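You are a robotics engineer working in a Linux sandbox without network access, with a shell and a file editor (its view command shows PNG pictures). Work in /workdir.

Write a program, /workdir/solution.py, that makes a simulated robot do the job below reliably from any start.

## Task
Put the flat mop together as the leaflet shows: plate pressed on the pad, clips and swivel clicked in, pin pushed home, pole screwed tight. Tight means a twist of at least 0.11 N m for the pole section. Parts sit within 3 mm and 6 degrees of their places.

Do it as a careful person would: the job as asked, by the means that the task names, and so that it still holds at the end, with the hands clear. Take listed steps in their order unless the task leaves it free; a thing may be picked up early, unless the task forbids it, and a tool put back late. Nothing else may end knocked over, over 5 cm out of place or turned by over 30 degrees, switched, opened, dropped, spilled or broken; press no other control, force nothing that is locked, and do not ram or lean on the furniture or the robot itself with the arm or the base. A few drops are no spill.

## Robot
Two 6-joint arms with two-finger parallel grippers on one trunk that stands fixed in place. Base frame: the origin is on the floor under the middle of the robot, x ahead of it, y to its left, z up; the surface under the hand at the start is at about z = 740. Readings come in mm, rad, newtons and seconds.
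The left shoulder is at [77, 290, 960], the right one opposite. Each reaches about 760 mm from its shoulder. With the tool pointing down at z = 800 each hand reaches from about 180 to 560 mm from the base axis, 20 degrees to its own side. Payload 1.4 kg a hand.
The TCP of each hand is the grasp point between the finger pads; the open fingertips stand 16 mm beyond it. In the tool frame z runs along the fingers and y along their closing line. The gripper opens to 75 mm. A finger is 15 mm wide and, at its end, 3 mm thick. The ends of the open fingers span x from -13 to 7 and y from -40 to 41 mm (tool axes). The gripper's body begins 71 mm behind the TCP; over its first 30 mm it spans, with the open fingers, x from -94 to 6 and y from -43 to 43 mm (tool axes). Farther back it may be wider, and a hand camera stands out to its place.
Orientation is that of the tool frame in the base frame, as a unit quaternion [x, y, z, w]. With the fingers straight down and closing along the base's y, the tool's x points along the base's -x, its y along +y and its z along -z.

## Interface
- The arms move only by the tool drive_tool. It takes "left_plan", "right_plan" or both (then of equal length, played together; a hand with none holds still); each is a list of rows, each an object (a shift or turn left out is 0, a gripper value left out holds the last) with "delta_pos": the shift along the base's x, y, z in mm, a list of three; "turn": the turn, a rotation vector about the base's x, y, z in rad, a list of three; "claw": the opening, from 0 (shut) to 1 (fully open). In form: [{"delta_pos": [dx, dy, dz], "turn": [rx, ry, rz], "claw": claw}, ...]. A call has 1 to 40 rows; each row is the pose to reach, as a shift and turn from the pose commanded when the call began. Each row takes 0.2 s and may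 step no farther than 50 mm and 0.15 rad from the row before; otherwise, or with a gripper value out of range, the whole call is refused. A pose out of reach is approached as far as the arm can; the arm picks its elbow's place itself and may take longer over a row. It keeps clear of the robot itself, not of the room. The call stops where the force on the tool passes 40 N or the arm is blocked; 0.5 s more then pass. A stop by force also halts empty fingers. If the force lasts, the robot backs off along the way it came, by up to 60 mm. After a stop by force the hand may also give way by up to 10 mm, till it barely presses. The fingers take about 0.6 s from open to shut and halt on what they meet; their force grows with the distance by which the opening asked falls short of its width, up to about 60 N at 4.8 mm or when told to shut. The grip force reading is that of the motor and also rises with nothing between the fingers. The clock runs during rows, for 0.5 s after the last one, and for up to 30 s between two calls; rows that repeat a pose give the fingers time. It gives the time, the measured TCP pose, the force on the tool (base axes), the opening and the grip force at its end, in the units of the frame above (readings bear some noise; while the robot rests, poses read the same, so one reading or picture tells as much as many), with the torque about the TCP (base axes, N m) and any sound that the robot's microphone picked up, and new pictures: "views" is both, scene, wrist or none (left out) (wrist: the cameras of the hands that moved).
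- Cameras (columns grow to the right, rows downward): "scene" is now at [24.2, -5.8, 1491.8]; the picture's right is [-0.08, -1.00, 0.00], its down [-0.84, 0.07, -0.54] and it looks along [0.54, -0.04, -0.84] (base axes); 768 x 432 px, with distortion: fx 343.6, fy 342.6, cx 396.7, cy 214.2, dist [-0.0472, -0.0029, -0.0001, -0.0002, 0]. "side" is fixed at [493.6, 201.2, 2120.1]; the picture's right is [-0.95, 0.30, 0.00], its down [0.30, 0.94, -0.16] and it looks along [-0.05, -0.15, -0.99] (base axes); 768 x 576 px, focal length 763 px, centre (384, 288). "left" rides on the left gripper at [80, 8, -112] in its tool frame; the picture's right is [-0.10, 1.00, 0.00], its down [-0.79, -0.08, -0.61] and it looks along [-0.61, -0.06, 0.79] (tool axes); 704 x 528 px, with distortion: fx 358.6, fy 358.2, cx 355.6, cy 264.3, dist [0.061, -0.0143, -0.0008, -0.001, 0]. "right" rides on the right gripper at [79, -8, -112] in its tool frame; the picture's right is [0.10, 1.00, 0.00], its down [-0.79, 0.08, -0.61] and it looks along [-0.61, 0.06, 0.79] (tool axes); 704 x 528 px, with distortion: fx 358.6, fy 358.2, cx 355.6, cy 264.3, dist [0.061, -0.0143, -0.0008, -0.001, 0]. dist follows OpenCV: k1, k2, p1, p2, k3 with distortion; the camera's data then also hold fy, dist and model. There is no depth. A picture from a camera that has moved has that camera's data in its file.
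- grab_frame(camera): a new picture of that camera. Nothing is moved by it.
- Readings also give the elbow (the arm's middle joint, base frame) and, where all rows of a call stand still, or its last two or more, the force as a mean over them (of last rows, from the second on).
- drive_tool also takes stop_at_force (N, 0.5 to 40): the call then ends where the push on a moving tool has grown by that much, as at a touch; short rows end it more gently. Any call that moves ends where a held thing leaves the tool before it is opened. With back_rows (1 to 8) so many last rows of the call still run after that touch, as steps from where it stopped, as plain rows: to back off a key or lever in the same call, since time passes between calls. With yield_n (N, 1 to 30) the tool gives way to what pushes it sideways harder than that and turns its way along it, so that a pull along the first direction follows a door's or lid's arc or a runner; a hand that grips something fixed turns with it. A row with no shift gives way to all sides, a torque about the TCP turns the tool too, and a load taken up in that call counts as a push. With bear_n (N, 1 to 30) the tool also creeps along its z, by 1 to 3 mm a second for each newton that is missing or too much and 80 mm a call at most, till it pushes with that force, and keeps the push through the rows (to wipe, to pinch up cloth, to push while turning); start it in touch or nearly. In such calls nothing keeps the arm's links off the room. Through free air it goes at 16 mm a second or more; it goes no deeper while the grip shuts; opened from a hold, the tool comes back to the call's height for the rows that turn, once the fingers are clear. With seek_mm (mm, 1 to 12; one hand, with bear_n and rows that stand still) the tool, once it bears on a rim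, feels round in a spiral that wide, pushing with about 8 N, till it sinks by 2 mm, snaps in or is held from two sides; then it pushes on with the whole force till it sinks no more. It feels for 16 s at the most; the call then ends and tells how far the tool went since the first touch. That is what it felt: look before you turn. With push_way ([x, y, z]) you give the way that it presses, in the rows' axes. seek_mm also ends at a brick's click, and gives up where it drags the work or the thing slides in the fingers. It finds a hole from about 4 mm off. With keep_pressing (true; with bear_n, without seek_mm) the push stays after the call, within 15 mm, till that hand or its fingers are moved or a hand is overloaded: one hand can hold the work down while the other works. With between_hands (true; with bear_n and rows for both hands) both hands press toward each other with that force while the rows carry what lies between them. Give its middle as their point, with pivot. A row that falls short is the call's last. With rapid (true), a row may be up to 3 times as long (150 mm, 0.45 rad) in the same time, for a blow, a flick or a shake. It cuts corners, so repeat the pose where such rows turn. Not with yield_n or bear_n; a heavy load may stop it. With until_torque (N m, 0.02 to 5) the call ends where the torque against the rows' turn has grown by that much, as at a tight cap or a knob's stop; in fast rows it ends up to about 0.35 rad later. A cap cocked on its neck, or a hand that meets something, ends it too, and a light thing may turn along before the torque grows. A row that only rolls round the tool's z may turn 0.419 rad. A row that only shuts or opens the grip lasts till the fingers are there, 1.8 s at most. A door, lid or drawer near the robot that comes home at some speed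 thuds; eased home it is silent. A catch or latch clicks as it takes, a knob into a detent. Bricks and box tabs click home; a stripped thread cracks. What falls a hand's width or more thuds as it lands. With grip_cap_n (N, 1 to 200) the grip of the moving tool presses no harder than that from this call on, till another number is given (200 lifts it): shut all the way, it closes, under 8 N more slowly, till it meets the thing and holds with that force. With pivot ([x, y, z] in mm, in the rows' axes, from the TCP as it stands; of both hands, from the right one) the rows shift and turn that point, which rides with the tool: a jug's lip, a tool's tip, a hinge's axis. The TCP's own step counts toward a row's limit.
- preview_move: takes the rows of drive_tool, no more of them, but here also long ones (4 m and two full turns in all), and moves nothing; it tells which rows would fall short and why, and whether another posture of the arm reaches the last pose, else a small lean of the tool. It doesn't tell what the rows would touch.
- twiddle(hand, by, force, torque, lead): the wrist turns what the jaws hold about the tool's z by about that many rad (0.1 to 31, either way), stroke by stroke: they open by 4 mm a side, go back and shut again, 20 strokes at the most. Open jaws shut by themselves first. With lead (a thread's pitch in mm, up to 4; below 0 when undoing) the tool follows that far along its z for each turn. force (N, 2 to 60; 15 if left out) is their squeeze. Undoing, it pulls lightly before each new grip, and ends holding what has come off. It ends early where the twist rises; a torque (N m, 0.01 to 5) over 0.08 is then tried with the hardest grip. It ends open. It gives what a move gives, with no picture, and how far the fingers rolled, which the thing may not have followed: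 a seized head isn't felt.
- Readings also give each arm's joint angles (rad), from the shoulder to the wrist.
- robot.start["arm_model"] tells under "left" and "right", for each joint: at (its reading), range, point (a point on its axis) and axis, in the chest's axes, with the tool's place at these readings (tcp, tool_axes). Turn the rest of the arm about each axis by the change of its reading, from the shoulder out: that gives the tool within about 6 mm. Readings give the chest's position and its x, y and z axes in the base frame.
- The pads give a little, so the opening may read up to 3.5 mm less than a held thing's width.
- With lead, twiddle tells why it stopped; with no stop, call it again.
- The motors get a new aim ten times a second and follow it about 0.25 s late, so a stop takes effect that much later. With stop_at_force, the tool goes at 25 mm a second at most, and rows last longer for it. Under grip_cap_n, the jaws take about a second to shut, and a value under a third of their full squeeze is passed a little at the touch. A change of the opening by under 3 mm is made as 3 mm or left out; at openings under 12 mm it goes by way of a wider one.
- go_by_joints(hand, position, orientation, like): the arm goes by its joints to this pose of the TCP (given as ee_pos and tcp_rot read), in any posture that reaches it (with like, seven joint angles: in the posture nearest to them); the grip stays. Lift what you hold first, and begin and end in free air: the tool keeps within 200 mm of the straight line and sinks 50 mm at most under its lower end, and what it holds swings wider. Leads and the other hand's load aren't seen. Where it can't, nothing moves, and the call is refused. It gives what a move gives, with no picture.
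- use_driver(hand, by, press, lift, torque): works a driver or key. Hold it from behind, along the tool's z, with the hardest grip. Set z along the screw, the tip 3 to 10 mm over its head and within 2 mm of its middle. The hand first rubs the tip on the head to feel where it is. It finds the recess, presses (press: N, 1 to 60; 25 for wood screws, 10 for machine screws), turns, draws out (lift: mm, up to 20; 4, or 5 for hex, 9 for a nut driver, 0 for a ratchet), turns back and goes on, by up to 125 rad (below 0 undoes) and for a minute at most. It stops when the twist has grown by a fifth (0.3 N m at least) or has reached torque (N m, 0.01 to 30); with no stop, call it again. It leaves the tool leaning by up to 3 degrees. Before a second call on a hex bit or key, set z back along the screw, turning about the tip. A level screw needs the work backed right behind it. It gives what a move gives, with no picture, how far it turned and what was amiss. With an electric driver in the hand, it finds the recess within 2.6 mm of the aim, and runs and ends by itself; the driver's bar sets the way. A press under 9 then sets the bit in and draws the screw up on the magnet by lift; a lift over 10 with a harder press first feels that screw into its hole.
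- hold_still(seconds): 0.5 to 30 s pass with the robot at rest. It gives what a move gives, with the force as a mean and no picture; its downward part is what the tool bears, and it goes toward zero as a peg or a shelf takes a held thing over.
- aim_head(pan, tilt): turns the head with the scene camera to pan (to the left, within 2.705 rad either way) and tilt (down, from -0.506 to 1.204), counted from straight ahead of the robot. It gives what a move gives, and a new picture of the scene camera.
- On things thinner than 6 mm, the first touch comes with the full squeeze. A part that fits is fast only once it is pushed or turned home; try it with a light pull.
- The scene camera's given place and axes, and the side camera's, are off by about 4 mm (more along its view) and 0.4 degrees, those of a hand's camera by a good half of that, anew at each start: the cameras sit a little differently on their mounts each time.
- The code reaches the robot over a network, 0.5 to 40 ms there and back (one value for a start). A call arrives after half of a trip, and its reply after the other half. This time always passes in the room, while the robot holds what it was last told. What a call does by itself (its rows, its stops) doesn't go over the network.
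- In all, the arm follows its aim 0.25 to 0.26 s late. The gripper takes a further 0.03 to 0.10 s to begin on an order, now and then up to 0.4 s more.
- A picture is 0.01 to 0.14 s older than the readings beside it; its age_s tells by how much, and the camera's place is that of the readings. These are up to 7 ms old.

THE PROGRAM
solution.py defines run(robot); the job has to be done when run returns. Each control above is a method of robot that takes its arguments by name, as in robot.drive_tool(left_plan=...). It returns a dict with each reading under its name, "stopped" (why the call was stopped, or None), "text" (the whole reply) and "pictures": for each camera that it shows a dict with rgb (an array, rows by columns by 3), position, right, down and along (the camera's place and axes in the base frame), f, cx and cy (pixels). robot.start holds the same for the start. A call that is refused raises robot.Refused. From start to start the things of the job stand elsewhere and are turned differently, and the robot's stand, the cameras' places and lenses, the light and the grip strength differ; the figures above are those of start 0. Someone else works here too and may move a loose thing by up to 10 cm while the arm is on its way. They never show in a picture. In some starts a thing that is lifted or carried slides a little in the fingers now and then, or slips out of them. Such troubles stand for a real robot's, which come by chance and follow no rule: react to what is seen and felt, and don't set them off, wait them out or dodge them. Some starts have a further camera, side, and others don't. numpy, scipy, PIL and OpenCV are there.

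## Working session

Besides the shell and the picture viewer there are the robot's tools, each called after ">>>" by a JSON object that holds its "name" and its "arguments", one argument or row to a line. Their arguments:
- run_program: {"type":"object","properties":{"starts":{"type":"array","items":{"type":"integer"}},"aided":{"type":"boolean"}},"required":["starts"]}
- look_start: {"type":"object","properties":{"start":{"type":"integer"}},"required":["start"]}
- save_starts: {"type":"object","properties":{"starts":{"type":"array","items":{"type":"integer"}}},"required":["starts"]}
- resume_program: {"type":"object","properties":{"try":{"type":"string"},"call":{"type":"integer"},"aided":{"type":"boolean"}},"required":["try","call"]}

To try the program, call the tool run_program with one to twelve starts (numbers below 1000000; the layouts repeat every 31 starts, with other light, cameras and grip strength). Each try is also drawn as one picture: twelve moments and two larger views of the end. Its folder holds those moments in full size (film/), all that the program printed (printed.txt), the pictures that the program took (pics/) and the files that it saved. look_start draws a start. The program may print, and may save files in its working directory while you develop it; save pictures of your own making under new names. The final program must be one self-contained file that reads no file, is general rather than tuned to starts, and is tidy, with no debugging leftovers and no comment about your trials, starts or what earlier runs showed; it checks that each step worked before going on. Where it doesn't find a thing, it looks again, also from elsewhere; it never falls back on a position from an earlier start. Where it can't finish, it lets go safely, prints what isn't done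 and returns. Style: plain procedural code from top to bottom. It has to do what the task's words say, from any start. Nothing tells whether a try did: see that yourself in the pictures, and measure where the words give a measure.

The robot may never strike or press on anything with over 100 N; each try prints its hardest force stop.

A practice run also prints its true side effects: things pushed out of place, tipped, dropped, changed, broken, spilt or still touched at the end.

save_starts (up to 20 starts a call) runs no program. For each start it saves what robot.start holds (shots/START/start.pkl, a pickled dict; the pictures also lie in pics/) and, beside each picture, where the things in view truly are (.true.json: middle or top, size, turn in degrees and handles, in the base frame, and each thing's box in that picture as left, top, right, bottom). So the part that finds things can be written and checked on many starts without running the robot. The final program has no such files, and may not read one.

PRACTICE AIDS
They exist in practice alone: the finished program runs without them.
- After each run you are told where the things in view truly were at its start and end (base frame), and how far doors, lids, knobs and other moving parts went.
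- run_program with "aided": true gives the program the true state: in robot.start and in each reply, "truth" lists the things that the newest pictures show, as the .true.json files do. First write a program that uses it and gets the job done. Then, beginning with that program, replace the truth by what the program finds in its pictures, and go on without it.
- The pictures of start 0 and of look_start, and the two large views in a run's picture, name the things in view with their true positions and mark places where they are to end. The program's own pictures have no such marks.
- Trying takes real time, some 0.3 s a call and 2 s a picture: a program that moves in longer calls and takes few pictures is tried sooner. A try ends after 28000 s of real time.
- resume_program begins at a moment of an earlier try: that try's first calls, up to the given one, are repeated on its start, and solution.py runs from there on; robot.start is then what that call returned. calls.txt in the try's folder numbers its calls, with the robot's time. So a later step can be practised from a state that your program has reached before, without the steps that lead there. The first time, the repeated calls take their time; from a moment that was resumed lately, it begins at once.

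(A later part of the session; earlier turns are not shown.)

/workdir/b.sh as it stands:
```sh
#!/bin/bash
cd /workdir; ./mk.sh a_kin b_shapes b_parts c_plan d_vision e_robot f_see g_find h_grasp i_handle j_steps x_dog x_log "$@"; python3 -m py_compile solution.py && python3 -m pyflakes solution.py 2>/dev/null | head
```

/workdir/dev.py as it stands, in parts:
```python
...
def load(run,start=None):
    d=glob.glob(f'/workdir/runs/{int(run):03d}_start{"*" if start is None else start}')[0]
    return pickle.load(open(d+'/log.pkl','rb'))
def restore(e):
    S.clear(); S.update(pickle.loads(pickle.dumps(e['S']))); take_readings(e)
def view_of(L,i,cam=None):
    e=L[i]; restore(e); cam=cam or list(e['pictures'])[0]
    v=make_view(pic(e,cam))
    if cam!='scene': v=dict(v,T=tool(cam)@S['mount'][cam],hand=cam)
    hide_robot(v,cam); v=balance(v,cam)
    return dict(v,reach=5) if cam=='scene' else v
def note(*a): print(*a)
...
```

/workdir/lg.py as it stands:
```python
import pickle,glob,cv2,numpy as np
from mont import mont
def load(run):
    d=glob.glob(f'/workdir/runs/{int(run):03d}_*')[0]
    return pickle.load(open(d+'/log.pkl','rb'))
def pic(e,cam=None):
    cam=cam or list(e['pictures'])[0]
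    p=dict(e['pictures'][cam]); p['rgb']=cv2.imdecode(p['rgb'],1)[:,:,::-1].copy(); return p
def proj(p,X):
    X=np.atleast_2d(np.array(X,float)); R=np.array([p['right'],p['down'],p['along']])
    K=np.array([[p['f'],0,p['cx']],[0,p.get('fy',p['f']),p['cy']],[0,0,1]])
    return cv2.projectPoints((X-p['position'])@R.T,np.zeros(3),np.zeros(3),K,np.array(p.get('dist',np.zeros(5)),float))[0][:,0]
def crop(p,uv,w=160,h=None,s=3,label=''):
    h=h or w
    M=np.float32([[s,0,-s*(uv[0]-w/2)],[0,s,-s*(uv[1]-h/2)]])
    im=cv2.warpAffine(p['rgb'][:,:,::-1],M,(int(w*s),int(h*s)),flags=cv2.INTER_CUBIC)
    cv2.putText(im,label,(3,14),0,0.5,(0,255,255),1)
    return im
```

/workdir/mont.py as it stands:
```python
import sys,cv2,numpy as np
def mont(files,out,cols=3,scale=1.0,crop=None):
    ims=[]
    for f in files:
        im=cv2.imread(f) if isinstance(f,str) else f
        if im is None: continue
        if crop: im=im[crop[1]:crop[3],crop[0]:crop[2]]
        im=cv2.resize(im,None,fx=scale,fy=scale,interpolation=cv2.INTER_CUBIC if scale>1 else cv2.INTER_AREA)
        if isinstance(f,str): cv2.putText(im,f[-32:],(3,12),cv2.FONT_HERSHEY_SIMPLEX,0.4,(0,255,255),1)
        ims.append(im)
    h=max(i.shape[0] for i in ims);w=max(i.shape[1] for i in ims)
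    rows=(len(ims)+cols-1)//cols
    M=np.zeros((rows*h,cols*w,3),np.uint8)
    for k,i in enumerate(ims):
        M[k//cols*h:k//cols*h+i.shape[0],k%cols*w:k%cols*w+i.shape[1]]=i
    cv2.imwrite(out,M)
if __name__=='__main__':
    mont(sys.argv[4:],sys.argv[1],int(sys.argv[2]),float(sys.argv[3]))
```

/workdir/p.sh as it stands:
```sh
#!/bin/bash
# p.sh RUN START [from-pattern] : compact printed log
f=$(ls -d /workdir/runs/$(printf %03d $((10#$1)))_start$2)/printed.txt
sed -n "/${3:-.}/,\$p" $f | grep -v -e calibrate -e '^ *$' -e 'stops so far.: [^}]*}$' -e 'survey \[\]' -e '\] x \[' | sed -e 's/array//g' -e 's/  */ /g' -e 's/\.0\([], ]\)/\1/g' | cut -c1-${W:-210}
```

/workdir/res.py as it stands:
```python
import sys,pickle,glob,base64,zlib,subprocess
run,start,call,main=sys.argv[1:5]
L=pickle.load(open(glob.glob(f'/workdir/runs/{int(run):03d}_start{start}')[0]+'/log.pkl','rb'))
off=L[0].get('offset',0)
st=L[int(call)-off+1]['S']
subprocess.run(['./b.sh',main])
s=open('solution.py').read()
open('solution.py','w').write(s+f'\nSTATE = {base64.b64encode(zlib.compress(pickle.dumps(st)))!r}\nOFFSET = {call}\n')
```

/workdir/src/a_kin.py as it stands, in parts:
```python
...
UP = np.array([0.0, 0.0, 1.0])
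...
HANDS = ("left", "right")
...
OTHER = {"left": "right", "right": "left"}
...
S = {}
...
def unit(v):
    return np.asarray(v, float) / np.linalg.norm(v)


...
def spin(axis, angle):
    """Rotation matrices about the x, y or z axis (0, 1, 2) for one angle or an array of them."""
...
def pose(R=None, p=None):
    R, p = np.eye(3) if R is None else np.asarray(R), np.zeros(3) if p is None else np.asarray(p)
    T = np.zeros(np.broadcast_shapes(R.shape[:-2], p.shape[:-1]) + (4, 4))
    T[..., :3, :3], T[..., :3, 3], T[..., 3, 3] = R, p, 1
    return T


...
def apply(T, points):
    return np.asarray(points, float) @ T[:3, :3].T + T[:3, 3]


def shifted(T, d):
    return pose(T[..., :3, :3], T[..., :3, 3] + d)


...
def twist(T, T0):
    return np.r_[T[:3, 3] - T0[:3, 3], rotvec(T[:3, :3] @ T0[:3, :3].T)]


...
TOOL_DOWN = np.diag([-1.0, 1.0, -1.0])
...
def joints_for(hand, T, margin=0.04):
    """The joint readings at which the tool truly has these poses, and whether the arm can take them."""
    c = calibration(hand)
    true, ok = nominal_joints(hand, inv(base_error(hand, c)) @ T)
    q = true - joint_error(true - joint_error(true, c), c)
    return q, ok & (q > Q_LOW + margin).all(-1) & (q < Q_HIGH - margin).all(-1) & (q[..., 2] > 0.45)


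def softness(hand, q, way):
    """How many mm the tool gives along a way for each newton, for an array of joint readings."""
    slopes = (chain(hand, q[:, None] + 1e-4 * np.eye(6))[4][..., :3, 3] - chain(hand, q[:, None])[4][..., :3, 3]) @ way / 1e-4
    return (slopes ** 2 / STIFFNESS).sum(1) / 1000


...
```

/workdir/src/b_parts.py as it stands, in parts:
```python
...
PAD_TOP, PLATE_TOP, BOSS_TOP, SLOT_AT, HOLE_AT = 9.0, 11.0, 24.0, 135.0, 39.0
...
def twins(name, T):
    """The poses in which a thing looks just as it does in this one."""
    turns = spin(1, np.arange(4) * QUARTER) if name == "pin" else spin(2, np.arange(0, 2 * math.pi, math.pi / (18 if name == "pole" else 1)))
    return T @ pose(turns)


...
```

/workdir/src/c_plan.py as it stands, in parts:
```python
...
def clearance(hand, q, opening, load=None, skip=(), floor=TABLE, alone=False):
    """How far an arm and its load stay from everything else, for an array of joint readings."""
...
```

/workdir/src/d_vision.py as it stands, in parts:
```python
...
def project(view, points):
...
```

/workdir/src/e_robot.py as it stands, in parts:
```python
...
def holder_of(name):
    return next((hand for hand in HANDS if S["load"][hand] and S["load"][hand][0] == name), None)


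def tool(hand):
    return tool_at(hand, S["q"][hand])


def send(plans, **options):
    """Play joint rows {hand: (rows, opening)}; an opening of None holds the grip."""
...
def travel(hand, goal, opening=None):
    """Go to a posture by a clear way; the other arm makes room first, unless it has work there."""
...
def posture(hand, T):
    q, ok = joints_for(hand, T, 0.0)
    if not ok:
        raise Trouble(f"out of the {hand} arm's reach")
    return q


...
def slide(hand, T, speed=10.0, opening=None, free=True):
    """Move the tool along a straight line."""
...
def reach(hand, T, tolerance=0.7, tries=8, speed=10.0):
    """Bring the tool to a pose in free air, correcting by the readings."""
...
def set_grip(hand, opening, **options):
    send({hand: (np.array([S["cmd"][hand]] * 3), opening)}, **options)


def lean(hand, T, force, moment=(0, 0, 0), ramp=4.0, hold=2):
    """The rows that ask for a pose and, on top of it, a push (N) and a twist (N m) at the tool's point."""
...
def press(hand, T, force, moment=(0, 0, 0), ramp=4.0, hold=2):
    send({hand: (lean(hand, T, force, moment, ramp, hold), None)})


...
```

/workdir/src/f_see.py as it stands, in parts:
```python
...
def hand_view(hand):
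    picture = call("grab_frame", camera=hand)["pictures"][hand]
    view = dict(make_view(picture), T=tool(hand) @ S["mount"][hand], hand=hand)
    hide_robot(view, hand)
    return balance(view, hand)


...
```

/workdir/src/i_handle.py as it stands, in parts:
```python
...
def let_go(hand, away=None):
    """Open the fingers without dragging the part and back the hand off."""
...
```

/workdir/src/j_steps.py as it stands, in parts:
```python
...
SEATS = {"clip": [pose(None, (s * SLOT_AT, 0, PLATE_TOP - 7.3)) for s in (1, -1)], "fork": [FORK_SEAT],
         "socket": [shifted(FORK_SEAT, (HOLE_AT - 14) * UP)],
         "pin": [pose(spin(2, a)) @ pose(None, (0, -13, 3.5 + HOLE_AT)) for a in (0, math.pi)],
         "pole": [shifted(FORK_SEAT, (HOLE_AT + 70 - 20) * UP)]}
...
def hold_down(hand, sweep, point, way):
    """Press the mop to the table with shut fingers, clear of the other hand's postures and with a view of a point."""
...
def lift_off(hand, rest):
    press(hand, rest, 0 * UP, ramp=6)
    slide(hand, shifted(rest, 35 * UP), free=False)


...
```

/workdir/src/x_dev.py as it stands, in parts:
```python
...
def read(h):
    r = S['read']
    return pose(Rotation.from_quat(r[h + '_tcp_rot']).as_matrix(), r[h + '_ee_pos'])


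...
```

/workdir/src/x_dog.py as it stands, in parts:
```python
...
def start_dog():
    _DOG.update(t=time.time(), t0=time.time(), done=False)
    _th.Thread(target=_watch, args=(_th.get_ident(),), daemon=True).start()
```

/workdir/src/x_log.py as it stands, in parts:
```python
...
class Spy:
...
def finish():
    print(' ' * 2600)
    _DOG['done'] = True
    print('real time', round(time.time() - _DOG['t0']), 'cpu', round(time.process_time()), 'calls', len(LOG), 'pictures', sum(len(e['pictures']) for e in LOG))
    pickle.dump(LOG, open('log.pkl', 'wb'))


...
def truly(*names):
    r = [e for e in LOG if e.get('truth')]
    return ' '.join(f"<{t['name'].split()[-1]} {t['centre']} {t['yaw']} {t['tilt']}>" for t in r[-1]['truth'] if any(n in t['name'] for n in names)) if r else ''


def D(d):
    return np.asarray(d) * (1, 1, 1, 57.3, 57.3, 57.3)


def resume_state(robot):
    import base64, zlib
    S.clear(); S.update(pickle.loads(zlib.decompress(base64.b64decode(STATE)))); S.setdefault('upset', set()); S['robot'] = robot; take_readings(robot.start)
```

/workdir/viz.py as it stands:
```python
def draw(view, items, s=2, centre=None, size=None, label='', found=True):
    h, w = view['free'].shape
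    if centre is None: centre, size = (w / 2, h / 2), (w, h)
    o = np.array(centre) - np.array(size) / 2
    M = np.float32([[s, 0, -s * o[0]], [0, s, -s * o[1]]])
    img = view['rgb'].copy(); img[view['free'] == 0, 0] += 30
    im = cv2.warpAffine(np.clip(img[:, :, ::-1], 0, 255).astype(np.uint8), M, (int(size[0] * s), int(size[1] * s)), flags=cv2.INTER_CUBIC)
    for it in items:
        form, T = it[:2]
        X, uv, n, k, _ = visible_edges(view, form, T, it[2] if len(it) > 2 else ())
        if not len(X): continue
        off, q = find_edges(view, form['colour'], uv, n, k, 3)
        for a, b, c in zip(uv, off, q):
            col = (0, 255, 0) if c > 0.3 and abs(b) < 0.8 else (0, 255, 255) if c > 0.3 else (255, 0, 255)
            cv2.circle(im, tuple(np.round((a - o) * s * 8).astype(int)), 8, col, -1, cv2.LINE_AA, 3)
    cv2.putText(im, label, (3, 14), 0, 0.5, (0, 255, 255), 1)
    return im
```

>>> {"name": "resume_program", "arguments": {
  "try": "020_start7",
  "call": 415,
  "aided": true
}}

```text
start 7: the program ran to its end; ended at 598 s after 50 calls; force stops 0; side effects: none; picture: runs/021_start7/film.png
truly, at the start (base frame, mm): mop pad middle [523.0, 58.0, 744.0], turned -83.0 degrees; mop plate middle [334.0, 76.0, 752.0], turned -90.0 degrees; pole socket middle [617.0, -258.0, 782.0], turned 143.0 degrees; hinge pin middle [350.0, -240.0, 748.0], turned 124.0 degrees; end clip middle [348.0, 302.0, 751.0], turned -155.0 degrees; end clip middle [484.0, 413.0, 751.0], turned 116.0 degrees; swivel fork middle [462.0, 308.0, 753.0], turned -179.0 degrees; pole section middle [499.0, -265.0, 885.0], turned -68.0 degrees; mop parts holder middle [484.0, -228.0, 758.0], turned -68.0 degrees
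truly, at the end (base frame, mm): mop pad middle [418.0, 55.0, 744.0], turned -78.0 degrees; mop plate middle [418.0, 56.0, 761.0], turned -78.0 degrees; pole socket middle [409.0, 95.0, 789.0], turned -79.0 degrees; hinge pin middle [531.0, 75.0, 748.0], turned 152.0 degrees; end clip middle [446.0, -76.0, 764.0], turned -78.0 degrees; end clip middle [390.0, 188.0, 765.0], turned 101.0 degrees; swivel fork middle [418.0, 56.0, 778.0], turned -79.0 degrees; pole section middle [499.0, -265.0, 885.0], turned -68.0 degrees; mop parts holder middle [484.0, -228.0, 758.0], turned -68.0 degrees
                                                                                                                                                                                                                                                                                                                                                                                                                                                                                                                                                                                                                                                                                                                                                                                                                                                                                                                                                                                                                                                                                                                                                                                                                                                                                                                                                                                                                                                                                                                                                                                                                                                                                                                                                                                                                                                                        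                                                                                                                                                                                                                                                                                                                                                                                                                                                                                                                                                                                                                                                                                   
real time 74 cpu 4 calls 51 pictures 28
```

```bash
cd /workdir; W=260 ./p.sh 21 7 | grep -v spot | head -30
```

```text
[415 t=548] hold 0.7488686918463838 True [94.26 24.65 11. ] [ 13. 37. 109. 35. 62. 5.]
[420 t=559] <plate [374, 54, 761] -91 0> <socket [374, 54, 819] 89 0> <pin [335, 54, 794] -91 2>
[423 t=560] press 2 [-25.45 -1.92 0.18 0.13 1.67 0.27] [-2.2 1.5 -0.2] [-0.1 0.8 23.6] <plate [374, 54, 761] -91 0> <pin [335, 54, 794] -91 2>
[426 t=561] press 3 [-24.79 -2.09 0.37 0.15 1.6 0.22] [-4.5 0.2 -0.7] [ 0.9 0.3 23.6] <plate [374, 54, 761] -91 0> <pin [335, 54, 794] -91 2>
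[429 t=563] press 4 [-24.36 -2.1 0.41 0.17 1.51 0.16] [-4.3 0.6 -0.4] [ 0.8 0.8 22.4] <plate [375, 54, 761] -91 0> <pin [335, 54, 794] -91 2>
[432 t=564] press 5 [-24.06 -1.99 0.59 0.19 1.49 0.16] [-5.1 -0.1 -1. ] [-0.1 0.8 23.3] <plate [375, 54, 761] -91 0> <pin [335, 54, 794] -91 2>
[435 t=565] press 6 [-23.58 -2.34 0.58 0.18 1.45 0.06] [-6.4 -0.7 -1.2] [ 0.8 -0.6 23.7] <plate [375, 54, 761] -91 0> <pin [335, 54, 794] -91 2>
[438 t=566] press 8 [-22.59 -2.63 0.83 0.22 1.32 -0.05] [-6.9 1.7 -0.5] [ 0.6 1.8 22.8] <plate [375, 54, 761] -91 0> <pin [335, 54, 794] -91 2>
[441 t=568] press 10 [-14.33 -3.14 2.72 0.47 -0.02 -0.7 ] [-6.5 0.4 -2.1] [ 0.4 0.3 22.8] <plate [383, 54, 761] -89 0> <pin [343, 53, 796] -91 1>
[444 t=570] press 12 [ 4.26 -4.46 8.76 0.92 -3.19 -2.45] [-7.9 -0.8 -1.9] [ 1.3 -0.2 21.6] <plate [401, 55, 761] -83 0> <pin [362, 51, 802] -93 3>
[447 t=572] press 14 [ 81.21 -8.38 42.14 5.01 -17.44 -10.11] [ 0.2 -0.2 -0.7] [ 1.2 0.2 21.7] <plate [419, 56, 761] -78 0> <pin [442, 45, 836] -100 18>
[450 t=575] press 16 [153.73 -18.81 95.01 11.32 -31.96 -19.95] [-0.9 -0.4 -2.5] [ 1.3 1.2 23. ] <plate [419, 56, 761] -78 0> <pin [513, 36, 890] -107 34>
[453 t=578] press 20 [215.56 -43.54 154.72 18.96 -45.04 -30.9 ] [ 0.3 1.3 -0.1] [ 1.5 0.4 22.7] <plate [419, 56, 761] -78 0> <pin [574, 11, 950] -112 49>
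[456 t=581] press 25 [266.95 -85.92 212.9 27.94 -56.32 -41.9 ] [ 0.3 -0.3 -0.7] [ 1.7 0.2 22.8] <plate [419, 56, 761] -78 0> <pin [624, -32, 1008] -116 62>
[458 t=584] REPLY drive_tool None {'heard': 'thud'}
[462 t=589] <plate [418, 56, 761] -78 0> <socket [409, 95, 789] -79 109> <pin [531, 75, 748] 152 0>
[462 t=589] STEP pole
real time 74 cpu 4 calls 51 pictures 28
```

```bash
cd /workdir; rm -f v/a.png; python3 - <<'E'
exec(open('dev.py').read())
L=load(21,7); off=L[0]['offset']
ims=[]
for c in (420,437,440,443):
    v=view_of(L,c-off); p=project(v,apply(S['at']['plate'],(0,0,42))[None])[0]
    print(v['hand'],p)
    x,y=np.clip(p.astype(int)-(90,70),0,(704-180,528-140)); im=np.clip(v['rgb'][y:y+140,x:x+180,::-1]*1.3,0,255).astype(np.uint8)
    ims.append(cv2.resize(im,None,fx=3,fy=3,interpolation=cv2.INTER_CUBIC))
cv2.imwrite('v/a.png',np.vstack([np.hstack(ims[:2]),np.hstack(ims[2:])]))
E
```

```text
left [172.29 309.56]
left [172.16 309.  ]
left [170.02 302.49]
left [163.72 287.57]
```

View /workdir/v/a.png

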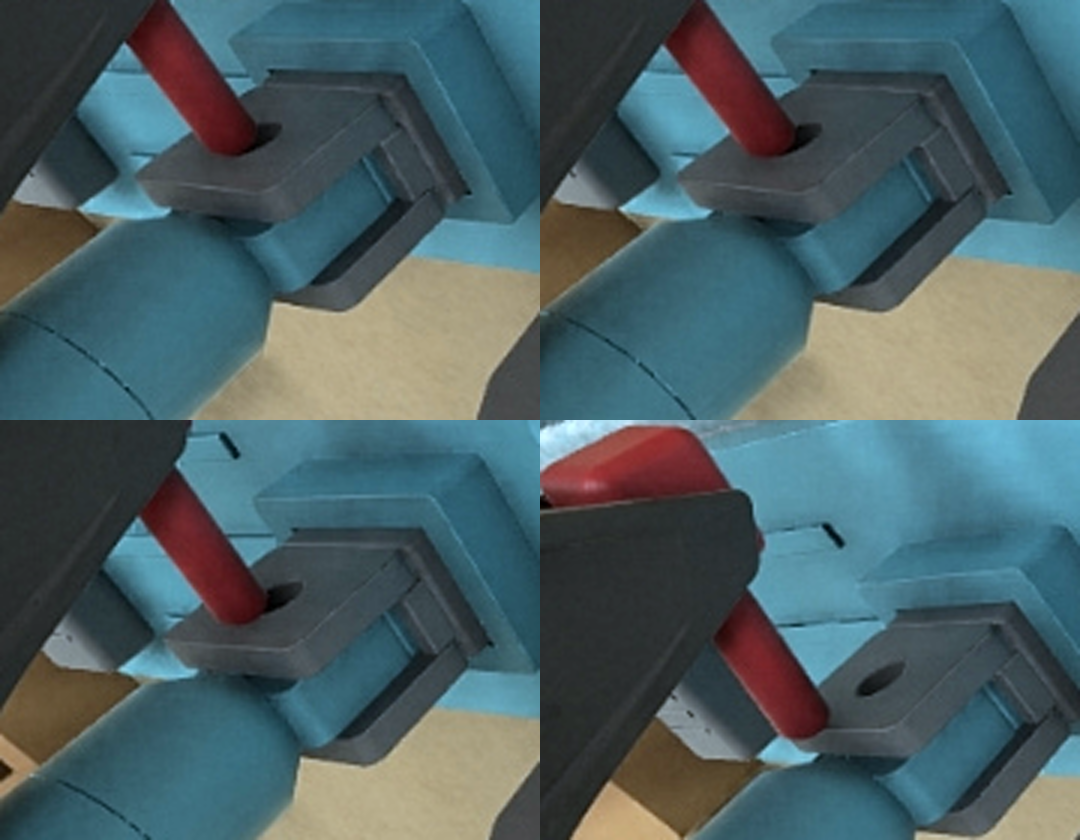

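```bash
cd /workdir; for s in 7 3; do W=150 ./p.sh 17 $s 'STEP push_in' | grep -E 'STEP|down \[|press|heard' | grep -v 'set down' | head -36; done
```

```text
[87 t=146] STEP push_in ('clip1',)
[123 t=184] down [ 1.08 -0.03 7.3 -0.05 -0.42 0.2 ] [ 0. -0.7 7.3]
[149 t=210] down [-1.19 1.53 3.14 0.16 -0.23 0.01] [-2.4 0.3 3.2]
[152 t=213] press 4 [-0.67 0.9 3.39 0.4 -0.01 -0.19] [-0.6 0.5 7.3]
[153 t=214] press 8 [-0.24 1.65 3.26 0.47 -0.07 -0.13] [ 0.9 0.1 10.5]
[154 t=215] press 12 [-0.49 1.76 2.7 0.48 -0.01 -0.13] [-0.5 -0.3 14. ]
[155 t=216] press 16 [-0.85 1.5 2.21 0.55 -0. -0.25] [-0.9 1.3 18.4]
[156 t=217] press 20 [-0.64 1.5 1.83 0.68 0.19 -0.25] [-0.4 0.6 22.3]
[157 t=219] press 25 [-2.05 2.64 0.96 0.71 0.33 -0.2 ] [ 1.2 -1.8 27.5]
[158 t=220] press 32 [-4.54 3.47 -1.86 0.89 0.82 -0.21] [ 0. -0.4 32.6]
[163 t=225] STEP push_in ('clip2',)
[216 t=282] down [ 0.12 -0.03 2.34 -0.7 -0.46 0.09] [1.1 0.5 2.8]
[219 t=285] press 4 [-0.38 0.46 0.95 0.05 -0.06 0.13] [-1.2 1. 5.5]
[220 t=286] press 8 [-0.76 0.76 0.09 0.18 -0. 0.08] [-1.2 0.9 9.2]
[221 t=288] press 12 [-1.13 0.69 -0.6 0.25 -0.07 0.04] [-0.4 -0.5 13. ]
[222 t=289] REPLY drive_tool None {'heard': 'snap'}
[222 t=289] press 16 [-1.57 1.52 -2.3 0.25 0.07 0.08] [ 0.7 -1.6 16.6]
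[227 t=294] STEP push_in ('fork',)
[292 t=381] down [ 0.12 -1.15 4.4 -0.14 -0.03 -0.08] [ 0.3 0.4 -0.1]
[295 t=384] press 4 [-1.91 -1.06 -8.94 0.08 0.22 0.32] [ 0. -0.1 2.9]
[296 t=385] press 8 [-1.98 -1.77 -9.81 0.01 0.16 -0.08] [-0.9 0.7 7. ]
[297 t=387] press 12 [ -2.16 -1.37 -10.54 -0.08 0.39 -0.15] [-0.2 0.3 11.3]
[298 t=388] press 16 [ -2.33 -0.88 -11.16 -0.15 0.41 -0.09] [ 0.9 0.2 14.9]
[299 t=389] REPLY drive_tool None {'heard': 'snap'}
[299 t=389] press 20 [ -2.2 -0.88 -12.49 -0.18 0.36 -0.09] [-2.4 0.6 19. ]
[304 t=394] STEP push_in ('socket',)
[346 t=449] down [ 0.75 0.56 18.33 0.77 -0.55 -0.06] [-0.4 0.7 0.1]
[349 t=453] press 3 [ 1.07 -2.24 -5.78 -0.35 0.51 0.05] [1.1 1.4 4.6]
[350 t=455] press 6 [ 0.19 -2.39 -6.52 -0.6 0.32 0.16] [0.6 0.1 6.7]
[355 t=460] STEP pin
[82 t=119] STEP push_in ('clip1',)
[117 t=161] down [-0.35 -0.37 1.97 -0.23 -0.3 -0.05] [-0.2 0.5 3.2]
[120 t=164] press 4 [-0.3 1.21 2.41 0.32 -0.52 0.07] [-0.8 0.6 5.8]
[121 t=165] press 8 [ 0.13 1.97 1.95 0.49 -0.29 0.13] [-2.1 0.9 9.7]
[122 t=166] press 12 [-0.03 1.52 1.22 0.55 -0.29 0.08] [-0.2 1.4 13.1]
[123 t=168] REPLY drive_tool None {'heard': 'snap'}
[123 t=168] press 16 [-0.32 2.07 -0.2 0.46 -0.24 0.1 ] [-2. 1.4 17.7]
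[128 t=172] STEP push_in ('clip2',)
[185 t=354] STEP push_in ('clip2',)
[235 t=428] down [ 0.01 -0.07 1.4 0.24 -0.18 -0.07] [0.7 0.5 1.8]
[238 t=430] press 4 [-0.16 -0.1 1.18 0.01 -0.01 -0. ] [-0.3 -0.1 6.7]
[239 t=431] press 8 [-0.22 -0.42 0.71 -0.11 -0.08 -0. ] [ 0.8 -0.4 10.3]
[240 t=432] press 12 [-0.2 -1. 0.37 -0.11 -0.06 -0.12] [ 0.3 0.2 14.3]
[241 t=433] REPLY drive_tool None {'heard': 'snap'}
[241 t=433] press 16 [-0.31 -0.2 -0.83 -0.19 -0.17 -0. ] [ 1.1 0.6 16.6]
[246 t=438] STEP push_in ('fork',)
[342 t=556] STEP push_in ('fork',)
[442 t=674] STEP push_in ('fork',)
[536 t=786] STEP push_in ('fork',)
[638 t=906] STEP push_in ('fork',)
[706 t=997] down [ 2.34 -1.69 9.97 -0.85 -0.72 0.13] [-0.2 0.1 1.6]
[709 t=1000] press 4 [-2.2 -0.39 -8.21 -0.43 0.62 -0.21] [-2.1 3.2 2.9]
[710 t=1001] press 8 [-2.74 -0.17 -8.94 -0.28 0.83 -0.22] [-1.9 0.5 6.5]
[711 t=1003] press 12 [-2.6 -0.41 -9.79 -0.4 0.81 -0.11] [ 1.4 -1.2 12.3]
[712 t=1004] REPLY drive_tool None {'heard': 'snap'}
[712 t=1004] press 16 [ -3.9 0.27 -11.61 -0.05 1.03 -0.42] [-2.4 2.2 15.9]
[717 t=1009] STEP push_in ('socket',)
[753 t=1103] STEP push_in ('socket',)
[790 t=1167] down [-0.66 -0.59 18.3 -0.15 0.29 -0.04] [0.1 0.6 0.1]
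[793 t=1171] press 3 [ 2.36 2.91 12.69 0.31 -0.98 0.87] [-0.3 -1. 4.2]
[794 t=1172] press 6 [ 1.83 2.29 9.33 0.04 -0.77 1.11] [1. 0.5 6. ]
[799 t=1177] STEP pin
```

```bash
cd /workdir; cat > src/e9.py <<'E'


def brace_pose(hand, sweep, way):
    """A tool pose with the shut fingertips on the plate behind its boss, clear of the other hand's postures."""
    rng, n, plate = S["rng"], 4000, S["at"]["plate"]
    R = spin(2, rng.uniform(-math.pi, math.pi, n)) @ spin(1, rng.uniform(0.2, 0.9, n)) @ spin(2, rng.uniform(-math.pi, math.pi, n)) @ TOOL_DOWN
    outline = np.array([(x + dx * k, y * (2.8 + 0.18 * k), 15 - k) for k in (0, 6, 12) for x, dx in ((6.6, 0), (-4.6, -0.88)) for y in (-1, 1)])
    points = outline @ R.transpose(0, 2, 1)
    height = points[..., 2] - points[..., 2].min(1)[:, None]
    front = np.where(height < BOSS_TOP - PLATE_TOP, points @ way, np.inf).min(1)
    tips = R @ (1, 0, 15)
    T = pose(R, plate[:3, 3] + way * (22.5 - front)[:, None] + UP * (PLATE_TOP - points[..., 2].min(1))[:, None] - np.outer(tips @ plate[:3, 0], plate[:3, 0]))
    q, ok = joints_for(hand, T, 0.1)
    above, ok_above = joints_for(hand, shifted(T, 25 * UP + 6 * way), 0.05)
    T, q, above = (a[ok & ok_above] for a in (T, q, above))
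    cost = softness(hand, q, way) / 2 + softness(hand, q, UP) / 4
    best, now = np.argsort(cost)[:600], S["q"][OTHER[hand]]
    for other in sweep:
        S["q"][OTHER[hand]] = other
        best = best[clearance(hand, above[best], 0.0) > 6] if len(best) else best
        best = best[clearance(hand, q[best], 0.0, skip=("plate",)) > 14] if len(best) else best
    S["q"][OTHER[hand]] = now
    best = best[clearance(hand, q[best], 0.0, alone=True, skip=("pad",)) > -3] if len(best) else best
    note('brace', len(T), len(best), [(round(cost[k], 2), T[k][:3, 2], T[k][:3, 0]) for k in best[:3]])
    return T[best[0]]


def run(robot):
    start_dog(); robot = Spy(robot); resume_state(robot)
    try:
        hand = holder_of('pin'); other = OTHER[hand]
        seat = min((T for seat in SEATS["pin"] for T in twins("pin", seat)), key=lambda T: np.abs(S["at"]["plate"] @ T - S['at']['pin']).sum())
        goal = S["at"]["plate"] @ seat
        way = goal[:3, 1]
        start = tool(hand)
        T = brace_pose(other, [S["q"][hand], posture(hand, shifted(start, 22 * way))], way)
        S["busy"].update(HANDS)
        set_grip(other, 0.0)
        travel(other, posture(other, shifted(T, 25 * UP + 6 * way)))
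        hand_view(other)
        reach(other, shifted(T, 3 * UP + 2 * way), 1.0, 3)
        slide(other, shifted(T, -2 * UP), 3.0, free=False)
        rest = tool(other)
        press(other, rest, -12 * UP)
        hand_view(other)
        note(truly('plate', 'pin', 'socket'))
        S["sounds"].clear()
        for force in (2, 3, 4, 5, 6, 8, 10, 12, 14, 16, 20):
            went = min(22, max(0, (tool(hand)[:3, 3] - start[:3, 3] - tool(other)[:3, 3] + rest[:3, 3]) @ way))
            send({hand: (lean(hand, shifted(start, went * way), force * way), None), other: (lean(other, rest, -12 * UP - force * way), None)})
            hand_view(other); hand_view(hand)
            note('press', force, D(twist(tool(hand), start)), D(twist(tool(other), rest)), S['force'][hand], S['force'][other], truly('plate', 'pin'))
            if S["sounds"] or went > 20:
                break
        send({hand: (lean(hand, tool(hand), 0 * UP), None), other: (lean(other, rest, -5 * UP), None)})
        let_go(hand)
        lift_off(other, rest)
        S["busy"].clear()
        hand_view(hand)
        note(truly('plate', 'pin', 'socket'))
    except Trouble as e:
        note('TROUBLE', e)
    finally:
        finish()
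E
python3 res.py 20 7 417 e9; cat > t21.py <<'E'
exec(open('dev.py').read())
exec(open('src/i_handle.py').read());exec(open('src/j_steps.py').read());exec(open('src/e9.py').read())
L=load(20,7); restore(L[417-L[0]['offset']+1])
way=S['at']['pin'][:3,1]*(1,1,0); hand='right'
brace_pose('left',[S["q"][hand], posture(hand, shifted(tool(hand), 22 * way))],unit(way))
E
python3 t21.py
```

```text
brace 1774 20 [(3.17, array([-0.46, -0.57, -0.68]), array([-0.88,  0.39,  0.27])), (3.29, array([-0.41, -0.56, -0.72]), array([-0.91,  0.27,  0.31])), (3.32, array([-0.45, -0.58, -0.68]), array([-0.82,  0.57,  0.05]))]
```

>>> {"name": "resume_program", "arguments": {
  "try": "020_start7",
  "call": 417,
  "aided": true
}}

```text
start 7: the program ran to its end; ended at 558 s after 4 calls; force stops 0; side effects: fm pin is still touched; picture: runs/022_start7/film.png
truly, at the start (base frame, mm): mop pad middle [523.0, 58.0, 744.0], turned -83.0 degrees; mop plate middle [334.0, 76.0, 752.0], turned -90.0 degrees; pole socket middle [617.0, -258.0, 782.0], turned 143.0 degrees; hinge pin middle [350.0, -240.0, 748.0], turned 124.0 degrees; end clip middle [348.0, 302.0, 751.0], turned -155.0 degrees; end clip middle [484.0, 413.0, 751.0], turned 116.0 degrees; swivel fork middle [462.0, 308.0, 753.0], turned -179.0 degrees; pole section middle [499.0, -265.0, 885.0], turned -68.0 degrees; mop parts holder middle [484.0, -228.0, 758.0], turned -68.0 degrees
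truly, at the end (base frame, mm): mop pad middle [375.0, 53.0, 744.0], turned -91.0 degrees; mop plate middle [375.0, 54.0, 761.0], turned -91.0 degrees; pole socket middle [375.0, 54.0, 819.0], turned 89.0 degrees; hinge pin middle [337.0, 53.0, 793.0], turned -90.0 degrees; end clip middle [374.0, -81.0, 764.0], turned -91.0 degrees; end clip middle [377.0, 189.0, 765.0], turned 89.0 degrees; swivel fork middle [375.0, 54.0, 778.0], turned -91.0 degrees; pole section middle [499.0, -265.0, 885.0], turned -68.0 degrees; mop parts holder middle [484.0, -228.0, 758.0], turned -68.0 degrees; mop leaflet middle [787.0, 110.0, 873.0], turned -84.0 degrees
                                                                                                                                                                                                                                                                                                                                                                                                                                                                                                                                                                                                                                                                                                                                                                                                                                                                                                                                                                                                                                                                                                                                                                                                                                                                                                                                                                                                                                                                                                                                                                                                                                                                                                                                                                                                          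                                                                                                                                                                                                                                                                                                                                                                                                                                                                                                                                                                                                                                                                                                                                                   
real time 11 cpu 1 calls 5 pictures 2
```

```bash
cd /workdir; W=290 ./p.sh 22 7 | grep -v spot | head -30
```

```text
[417 t=549] brace 1772 26 [(3.17, ([-0.46, -0.57, -0.68]), ([-0.88, 0.39, 0.27])), (3.29, ([-0.41, -0.56, -0.72]), ([-0.91, 0.27, 0.31])), (3.32, ([-0.45, -0.58, -0.68]), ([-0.82, 0.57, 0.05]))]
[421 t=558] REPLY drive_tool None {'left hand out of reach, approached as far as the arm can': 'row 2 (row 2: the arm would meet the other arm; short by 8 mm and 0 rad)'}
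[421 t=558] TROUBLE row 2 (row 2: the arm would meet the other arm; short by 8 mm and 0 rad)
real time 11 cpu 1 calls 5 pictures 2
```

```bash
cd /workdir; cat > src/e9.py <<'E'


def run(robot):
    start_dog(); robot = Spy(robot); resume_state(robot)
    try:
        hand = holder_of('pin'); other = OTHER[hand]
        seat = min((T for seat in SEATS["pin"] for T in twins("pin", seat)), key=lambda T: np.abs(S["at"]["plate"] @ T - S['at']['pin']).sum())
        goal = S["at"]["plate"] @ seat
        way = goal[:3, 1]
        start = tool(hand)
        rest = hold_down(other, [S["q"][hand], posture(hand, shifted(start, 22 * way))], goal[:3, 3] - 8 * way, way)
        press(other, rest, -30 * UP)
        hand_view(other)
        note(truly('plate', 'pin', 'socket'))
        S["sounds"].clear()
        for force in (1, 2, 3, 4, 5, 6, 7, 8, 9, 10):
            went = min(22, max(0, (tool(hand)[:3, 3] - start[:3, 3]) @ way))
            press(hand, shifted(start, went * way), force * way)
            hand_view(other); hand_view(hand)
            note('press', force, D(twist(tool(hand), start)), S['force'][hand], truly('plate', 'pin'))
            if S["sounds"] or went > 20:
                break
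        press(hand, tool(hand), 0 * UP, ramp=8)
        let_go(hand)
        lift_off(other, rest)
        S["busy"].clear()
        hand_view(hand)
        note(truly('plate', 'pin', 'socket'))
    except Trouble as e:
        note('TROUBLE', e)
    finally:
        finish()
E
sed -i "s/print(' ' \* 2600)/print()/" src/x_log.py; python3 res.py 20 7 417 e9
```

```text
(no output)
```

>>> {"name": "resume_program", "arguments": {
  "try": "020_start7",
  "call": 417,
  "aided": true
}}

```text
start 7: the program ran to its end; ended at 583 s after 42 calls; force stops 0; side effects: none; picture: runs/023_start7/film.png
truly, at the start (base frame, mm): mop pad middle [523.0, 58.0, 744.0], turned -83.0 degrees; mop plate middle [334.0, 76.0, 752.0], turned -90.0 degrees; pole socket middle [617.0, -258.0, 782.0], turned 143.0 degrees; hinge pin middle [350.0, -240.0, 748.0], turned 124.0 degrees; end clip middle [348.0, 302.0, 751.0], turned -155.0 degrees; end clip middle [484.0, 413.0, 751.0], turned 116.0 degrees; swivel fork middle [462.0, 308.0, 753.0], turned -179.0 degrees; pole section middle [499.0, -265.0, 885.0], turned -68.0 degrees; mop parts holder middle [484.0, -228.0, 758.0], turned -68.0 degrees
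truly, at the end (base frame, mm): mop pad middle [376.0, 52.0, 744.0], turned -91.0 degrees; mop plate middle [377.0, 53.0, 761.0], turned -90.0 degrees; pole socket middle [377.0, 54.0, 819.0], turned 89.0 degrees; hinge pin middle [340.0, 53.0, 792.0], turned -90.0 degrees; end clip middle [376.0, -82.0, 764.0], turned -90.0 degrees; end clip middle [377.0, 188.0, 765.0], turned 89.0 degrees; swivel fork middle [377.0, 53.0, 778.0], turned -91.0 degrees; pole section middle [499.0, -265.0, 885.0], turned -68.0 degrees; mop parts holder middle [484.0, -228.0, 758.0], turned -68.0 degrees; mop leaflet middle [787.0, 110.0, 873.0], turned -84.0 degrees
[417 t=549] hold 0.7488686918463838 True [94.26 24.65 11.  ] [ 13.  37. 109.  35.  62.   5.]
[423 t=562] <plate [375.0, 54.0, 761.0] -91.0 0> <socket [375.0, 54.0, 819.0] 89.0 0> <pin [337.0, 53.0, 793.0] -90.0 2>
[426 t=563] press 1 [ 0.86  0.54  0.02  0.2  -0.12  0.03] [-1.8  1.4 -0.4] <plate [375.0, 54.0, 761.0] -91.0 0> <pin [337.0, 53.0, 793.0] -90.0 2>
[429 t=564] press 2 [ 1.95  0.56 -0.67  0.37 -0.35 -0.14] [-2.4  0.7  0.2] <plate [375.0, 54.0, 761.0] -91.0 0> <pin [338.0, 54.0, 792.0] -90.0 2>
[432 t=566] press 3 [ 2.28  0.62 -0.43  0.35 -0.38 -0.15] [-3.8 -0.6 -3.3] <plate [375.0, 53.0, 761.0] -91.0 0> <pin [338.0, 54.0, 792.0] -90.0 2>
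[435 t=567] press 4 [ 2.89  0.63 -0.3   0.4  -0.41 -0.18] [-5.3 -1.1 -2.1] <plate [375.0, 53.0, 761.0] -91.0 0> <pin [338.0, 54.0, 792.0] -90.0 2>
[438 t=568] press 5 [ 3.32  0.48 -0.27  0.42 -0.27 -0.25] [-5.5 -0.4 -1.4] <plate [375.0, 53.0, 761.0] -91.0 0> <pin [338.0, 54.0, 792.0] -90.0 2>
[441 t=569] press 6 [ 3.71  0.44 -0.02  0.38 -0.33 -0.15] [-6.9 -1.4 -2.3] <plate [375.0, 53.0, 761.0] -91.0 0> <pin [338.0, 53.0, 792.0] -90.0 2>
[444 t=570] press 7 [ 4.36  0.15  0.04  0.19 -0.3  -0.12] [-8.4 -1.8 -2.7] <plate [376.0, 53.0, 761.0] -91.0 0> <pin [338.0, 53.0, 792.0] -90.0 2>
[447 t=572] press 8 [ 4.66  0.05  0.1   0.24 -0.37 -0.11] [-8.   1.3 -3.6] <plate [376.0, 53.0, 761.0] -91.0 0> <pin [339.0, 53.0, 792.0] -90.0 2>
[450 t=573] press 9 [ 5.7   0.15  0.39  0.34 -0.43 -0.2 ] [-8.4  0.6 -3.9] <plate [376.0, 53.0, 761.0] -91.0 0> <pin [339.0, 53.0, 792.0] -90.0 2>
[453 t=574] press 10 [ 6.87 -0.03  0.17  0.37 -0.36 -0.38] [-8.5 -0.6 -4.4] <plate [376.0, 53.0, 761.0] -90.0 0> <pin [340.0, 53.0, 792.0] -90.0 2>
[459 t=583] <plate [377.0, 53.0, 761.0] -90.0 0> <socket [377.0, 54.0, 819.0] 89.0 0> <pin [340.0, 53.0, 792.0] -90.0 2>

real time 56 cpu 2 calls 43 pictures 23
```

```bash
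cd /workdir; sed -i "s/    print()$/    print(' ' * 2600)/" src/x_log.py; rm -f v/a.png; python3 - <<'E'
exec(open('dev.py').read())
L=load(23,7); off=L[0]['offset']
ims=[]
for c in (423,452):
    v=view_of(L,c-off); p=project(v,apply(S['at']['plate'],(0,0,42))[None])[0]
    x,y=np.clip(p.astype(int)-(70,60),0,(704-140,528-120)); im=np.clip(v['rgb'][y:y+120,x:x+140,::-1]*1.4,0,255).astype(np.uint8)
    ims.append(cv2.resize(im,None,fx=4,fy=4,interpolation=cv2.INTER_CUBIC))
L=load(20,7); off=L[0]['offset']; v=view_of(L,432-off)
im=np.clip(v['rgb'][75:195,170:450,::-1]*1.3,0,255).astype(np.uint8)
cv2.imwrite('v/a.png',np.vstack([np.hstack(ims),cv2.resize(im,None,fx=4,fy=4,interpolation=cv2.INTER_CUBIC)]))
E
```

```text
(no output)
```

View /workdir/v/a.png

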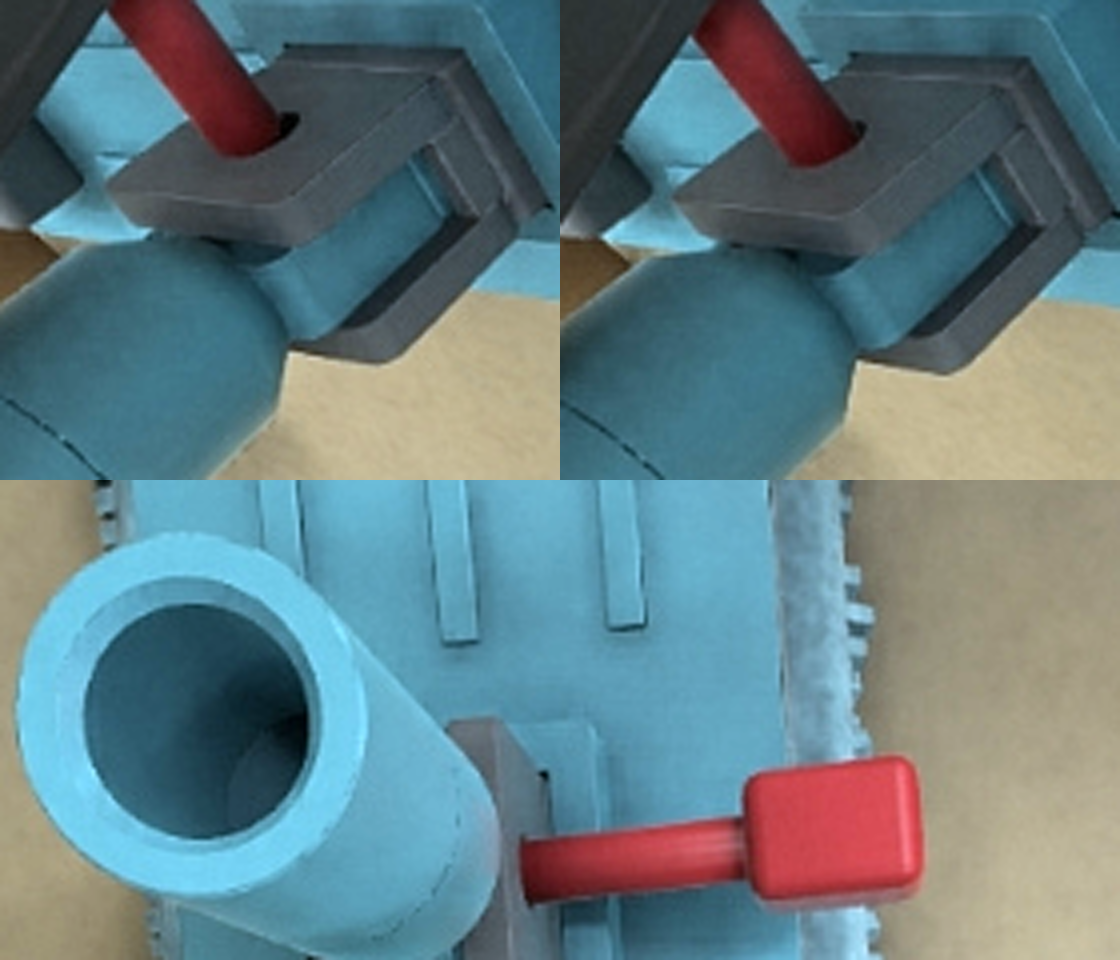

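```bash
cd /workdir; python3 - <<'E'
s=open('src/e9.py').read()
s=s.replace("(1, 2, 3, 4, 5, 6, 7, 8, 9, 10)","(3, 6, 8, 10, 12, 14, 16, 18, 20, 22)").replace("-30 * UP","-27 * UP")
s=s.replace("press(hand, shifted(start, went * way), force * way)","send({hand: (lean(hand, shifted(start, went * way), force * way - 0.25 * force * UP), None), other: (lean(other, rest, -27 * UP - force * way), None)})")
s=s.replace("S['force'][hand], truly","S['force'][hand], D(twist(tool(other), rest))[:3], S['force'][other], truly")
s=s.replace("        press(hand, tool(hand), 0 * UP, ramp=8)\n","        send({hand: (lean(hand, tool(hand), 0 * UP, ramp=8), None), other: (lean(other, rest, -20 * UP, ramp=8), None)})\n")
open('src/e9.py','w').write(s)
E
python3 res.py 20 7 417 e9
```

```text
(no output)
```

>>> {"name": "resume_program", "arguments": {
  "try": "020_start7",
  "call": 417,
  "aided": true
}}

```text
start 7: the program ran to its end; ended at 579 s after 33 calls; force stops 0; side effects: none; picture: runs/024_start7/film.png
truly, at the start (base frame, mm): mop pad middle [523.0, 58.0, 744.0], turned -83.0 degrees; mop plate middle [334.0, 76.0, 752.0], turned -90.0 degrees; pole socket middle [617.0, -258.0, 782.0], turned 143.0 degrees; hinge pin middle [350.0, -240.0, 748.0], turned 124.0 degrees; end clip middle [348.0, 302.0, 751.0], turned -155.0 degrees; end clip middle [484.0, 413.0, 751.0], turned 116.0 degrees; swivel fork middle [462.0, 308.0, 753.0], turned -179.0 degrees; pole section middle [499.0, -265.0, 885.0], turned -68.0 degrees; mop parts holder middle [484.0, -228.0, 758.0], turned -68.0 degrees
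truly, at the end (base frame, mm): mop pad middle [417.0, 44.0, 744.0], turned -87.0 degrees; mop plate middle [417.0, 45.0, 761.0], turned -87.0 degrees; pole socket middle [417.0, 45.0, 819.0], turned 92.0 degrees; hinge pin middle [390.0, 45.0, 790.0], turned -90.0 degrees; end clip middle [425.0, -89.0, 764.0], turned -87.0 degrees; end clip middle [410.0, 180.0, 764.0], turned 93.0 degrees; swivel fork middle [417.0, 45.0, 778.0], turned -87.0 degrees; pole section middle [499.0, -265.0, 885.0], turned -68.0 degrees; mop parts holder middle [484.0, -228.0, 758.0], turned -68.0 degrees
                                                                                                                                                                                                                                                                                                                                                                                                                                                                                                                                                                                                                                                                                                                                                                                                                                                                                                                                                                                                                                                                                                                                                                                                                                                                                                                                                                                                                                                                                                                                                                                                                                                                                                                                                                                                                                                                          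                                                                                                                                                                                                                                                                                                                                                                                                                                                                                                                                                                                                                                                                                 
real time 49 cpu 2 calls 34 pictures 18
```

```bash
cd /workdir; W=290 ./p.sh 24 7 | grep -v spot | head -30
```

```text
[417 t=549] hold 0.7488686918463838 True [94.26 24.65 11. ] [ 13. 37. 109. 35. 62. 5.]
[423 t=561] <plate [375, 54, 761] -91 0> <socket [375, 54, 819] 89 0> <pin [337, 53, 793] -90 2>
[426 t=563] press 3 [ 1.48 0.24 -0.16 0.17 -0.06 0.05] [-3.3 0.1 -0.8] [-2.85 3.23 -4.11] [ 4.6 1. 26.4] <plate [375, 54, 761] -91 0> <pin [337, 53, 793] -90 2>
[429 t=565] press 6 [ 3.46 0.36 -0.36 0.26 -0.27 -0.22] [-6.4 -1.5 0. ] [-3.93 3.33 -4. ] [ 6.2 1.8 26.8] <plate [375, 53, 761] -91 0> <pin [338, 54, 792] -90 2>
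[432 t=566] press 8 [ 4.91 0.32 -0.51 0.12 -0.29 -0.1 ] [-8.2 -0.4 0.3] [-5.1 3.39 -3.76] [ 7.3 1.4 26.7] <plate [375, 53, 761] -91 0> <pin [339, 54, 792] -90 2>
[435 t=568] press 10 [ 6.11 0.1 -0.67 0.05 -0.33 -0.23] [-11.4 -1.4 0.4] [-6.31 3.81 -4.27] [10.1 0.7 26.1] <plate [375, 53, 761] -91 0> <pin [340, 54, 792] -90 2>
[438 t=569] press 12 [ 7.51 -0.03 -0.76 0.05 -0.35 -0.26] [-12.4 -0.8 1.8] [-6.16 3.59 -3.71] [10.6 0.5 22.3] <plate [375, 53, 761] -91 0> <pin [341, 54, 792] -90 2>
[441 t=571] press 14 [12.19 0.06 -0.82 0.41 -0.86 -0.69] [-12. -0.2 0.6] [-6.05 3.22 -3.18] [ 9.7 1.3 19.6] <plate [376, 53, 761] -90 0> <pin [345, 54, 792] -90 2>
[444 t=572] press 16 [29.73 -1.06 -1.78 0.31 -3.13 -0.77] [-11.7 1. -0.2] [-10.95 0.91 -3.06] [ 8.5 -1. 17.7] <plate [391, 54, 761] -82 0> <pin [363, 53, 791] -90 1>
[447 t=573] press 18 [64.72 -5.3 2.28 0.73 -7.63 -2.91] [-2.2 -1.1 -0.4] [-52.55 14.64 -17.6 ] [0.6 0.7 0.1] <plate [425, 43, 761] -87 0> <pin [397, 43, 790] -91 3>
[450 t=579] TROUBLE something is in the right hand's way
real time 49 cpu 2 calls 34 pictures 18
```

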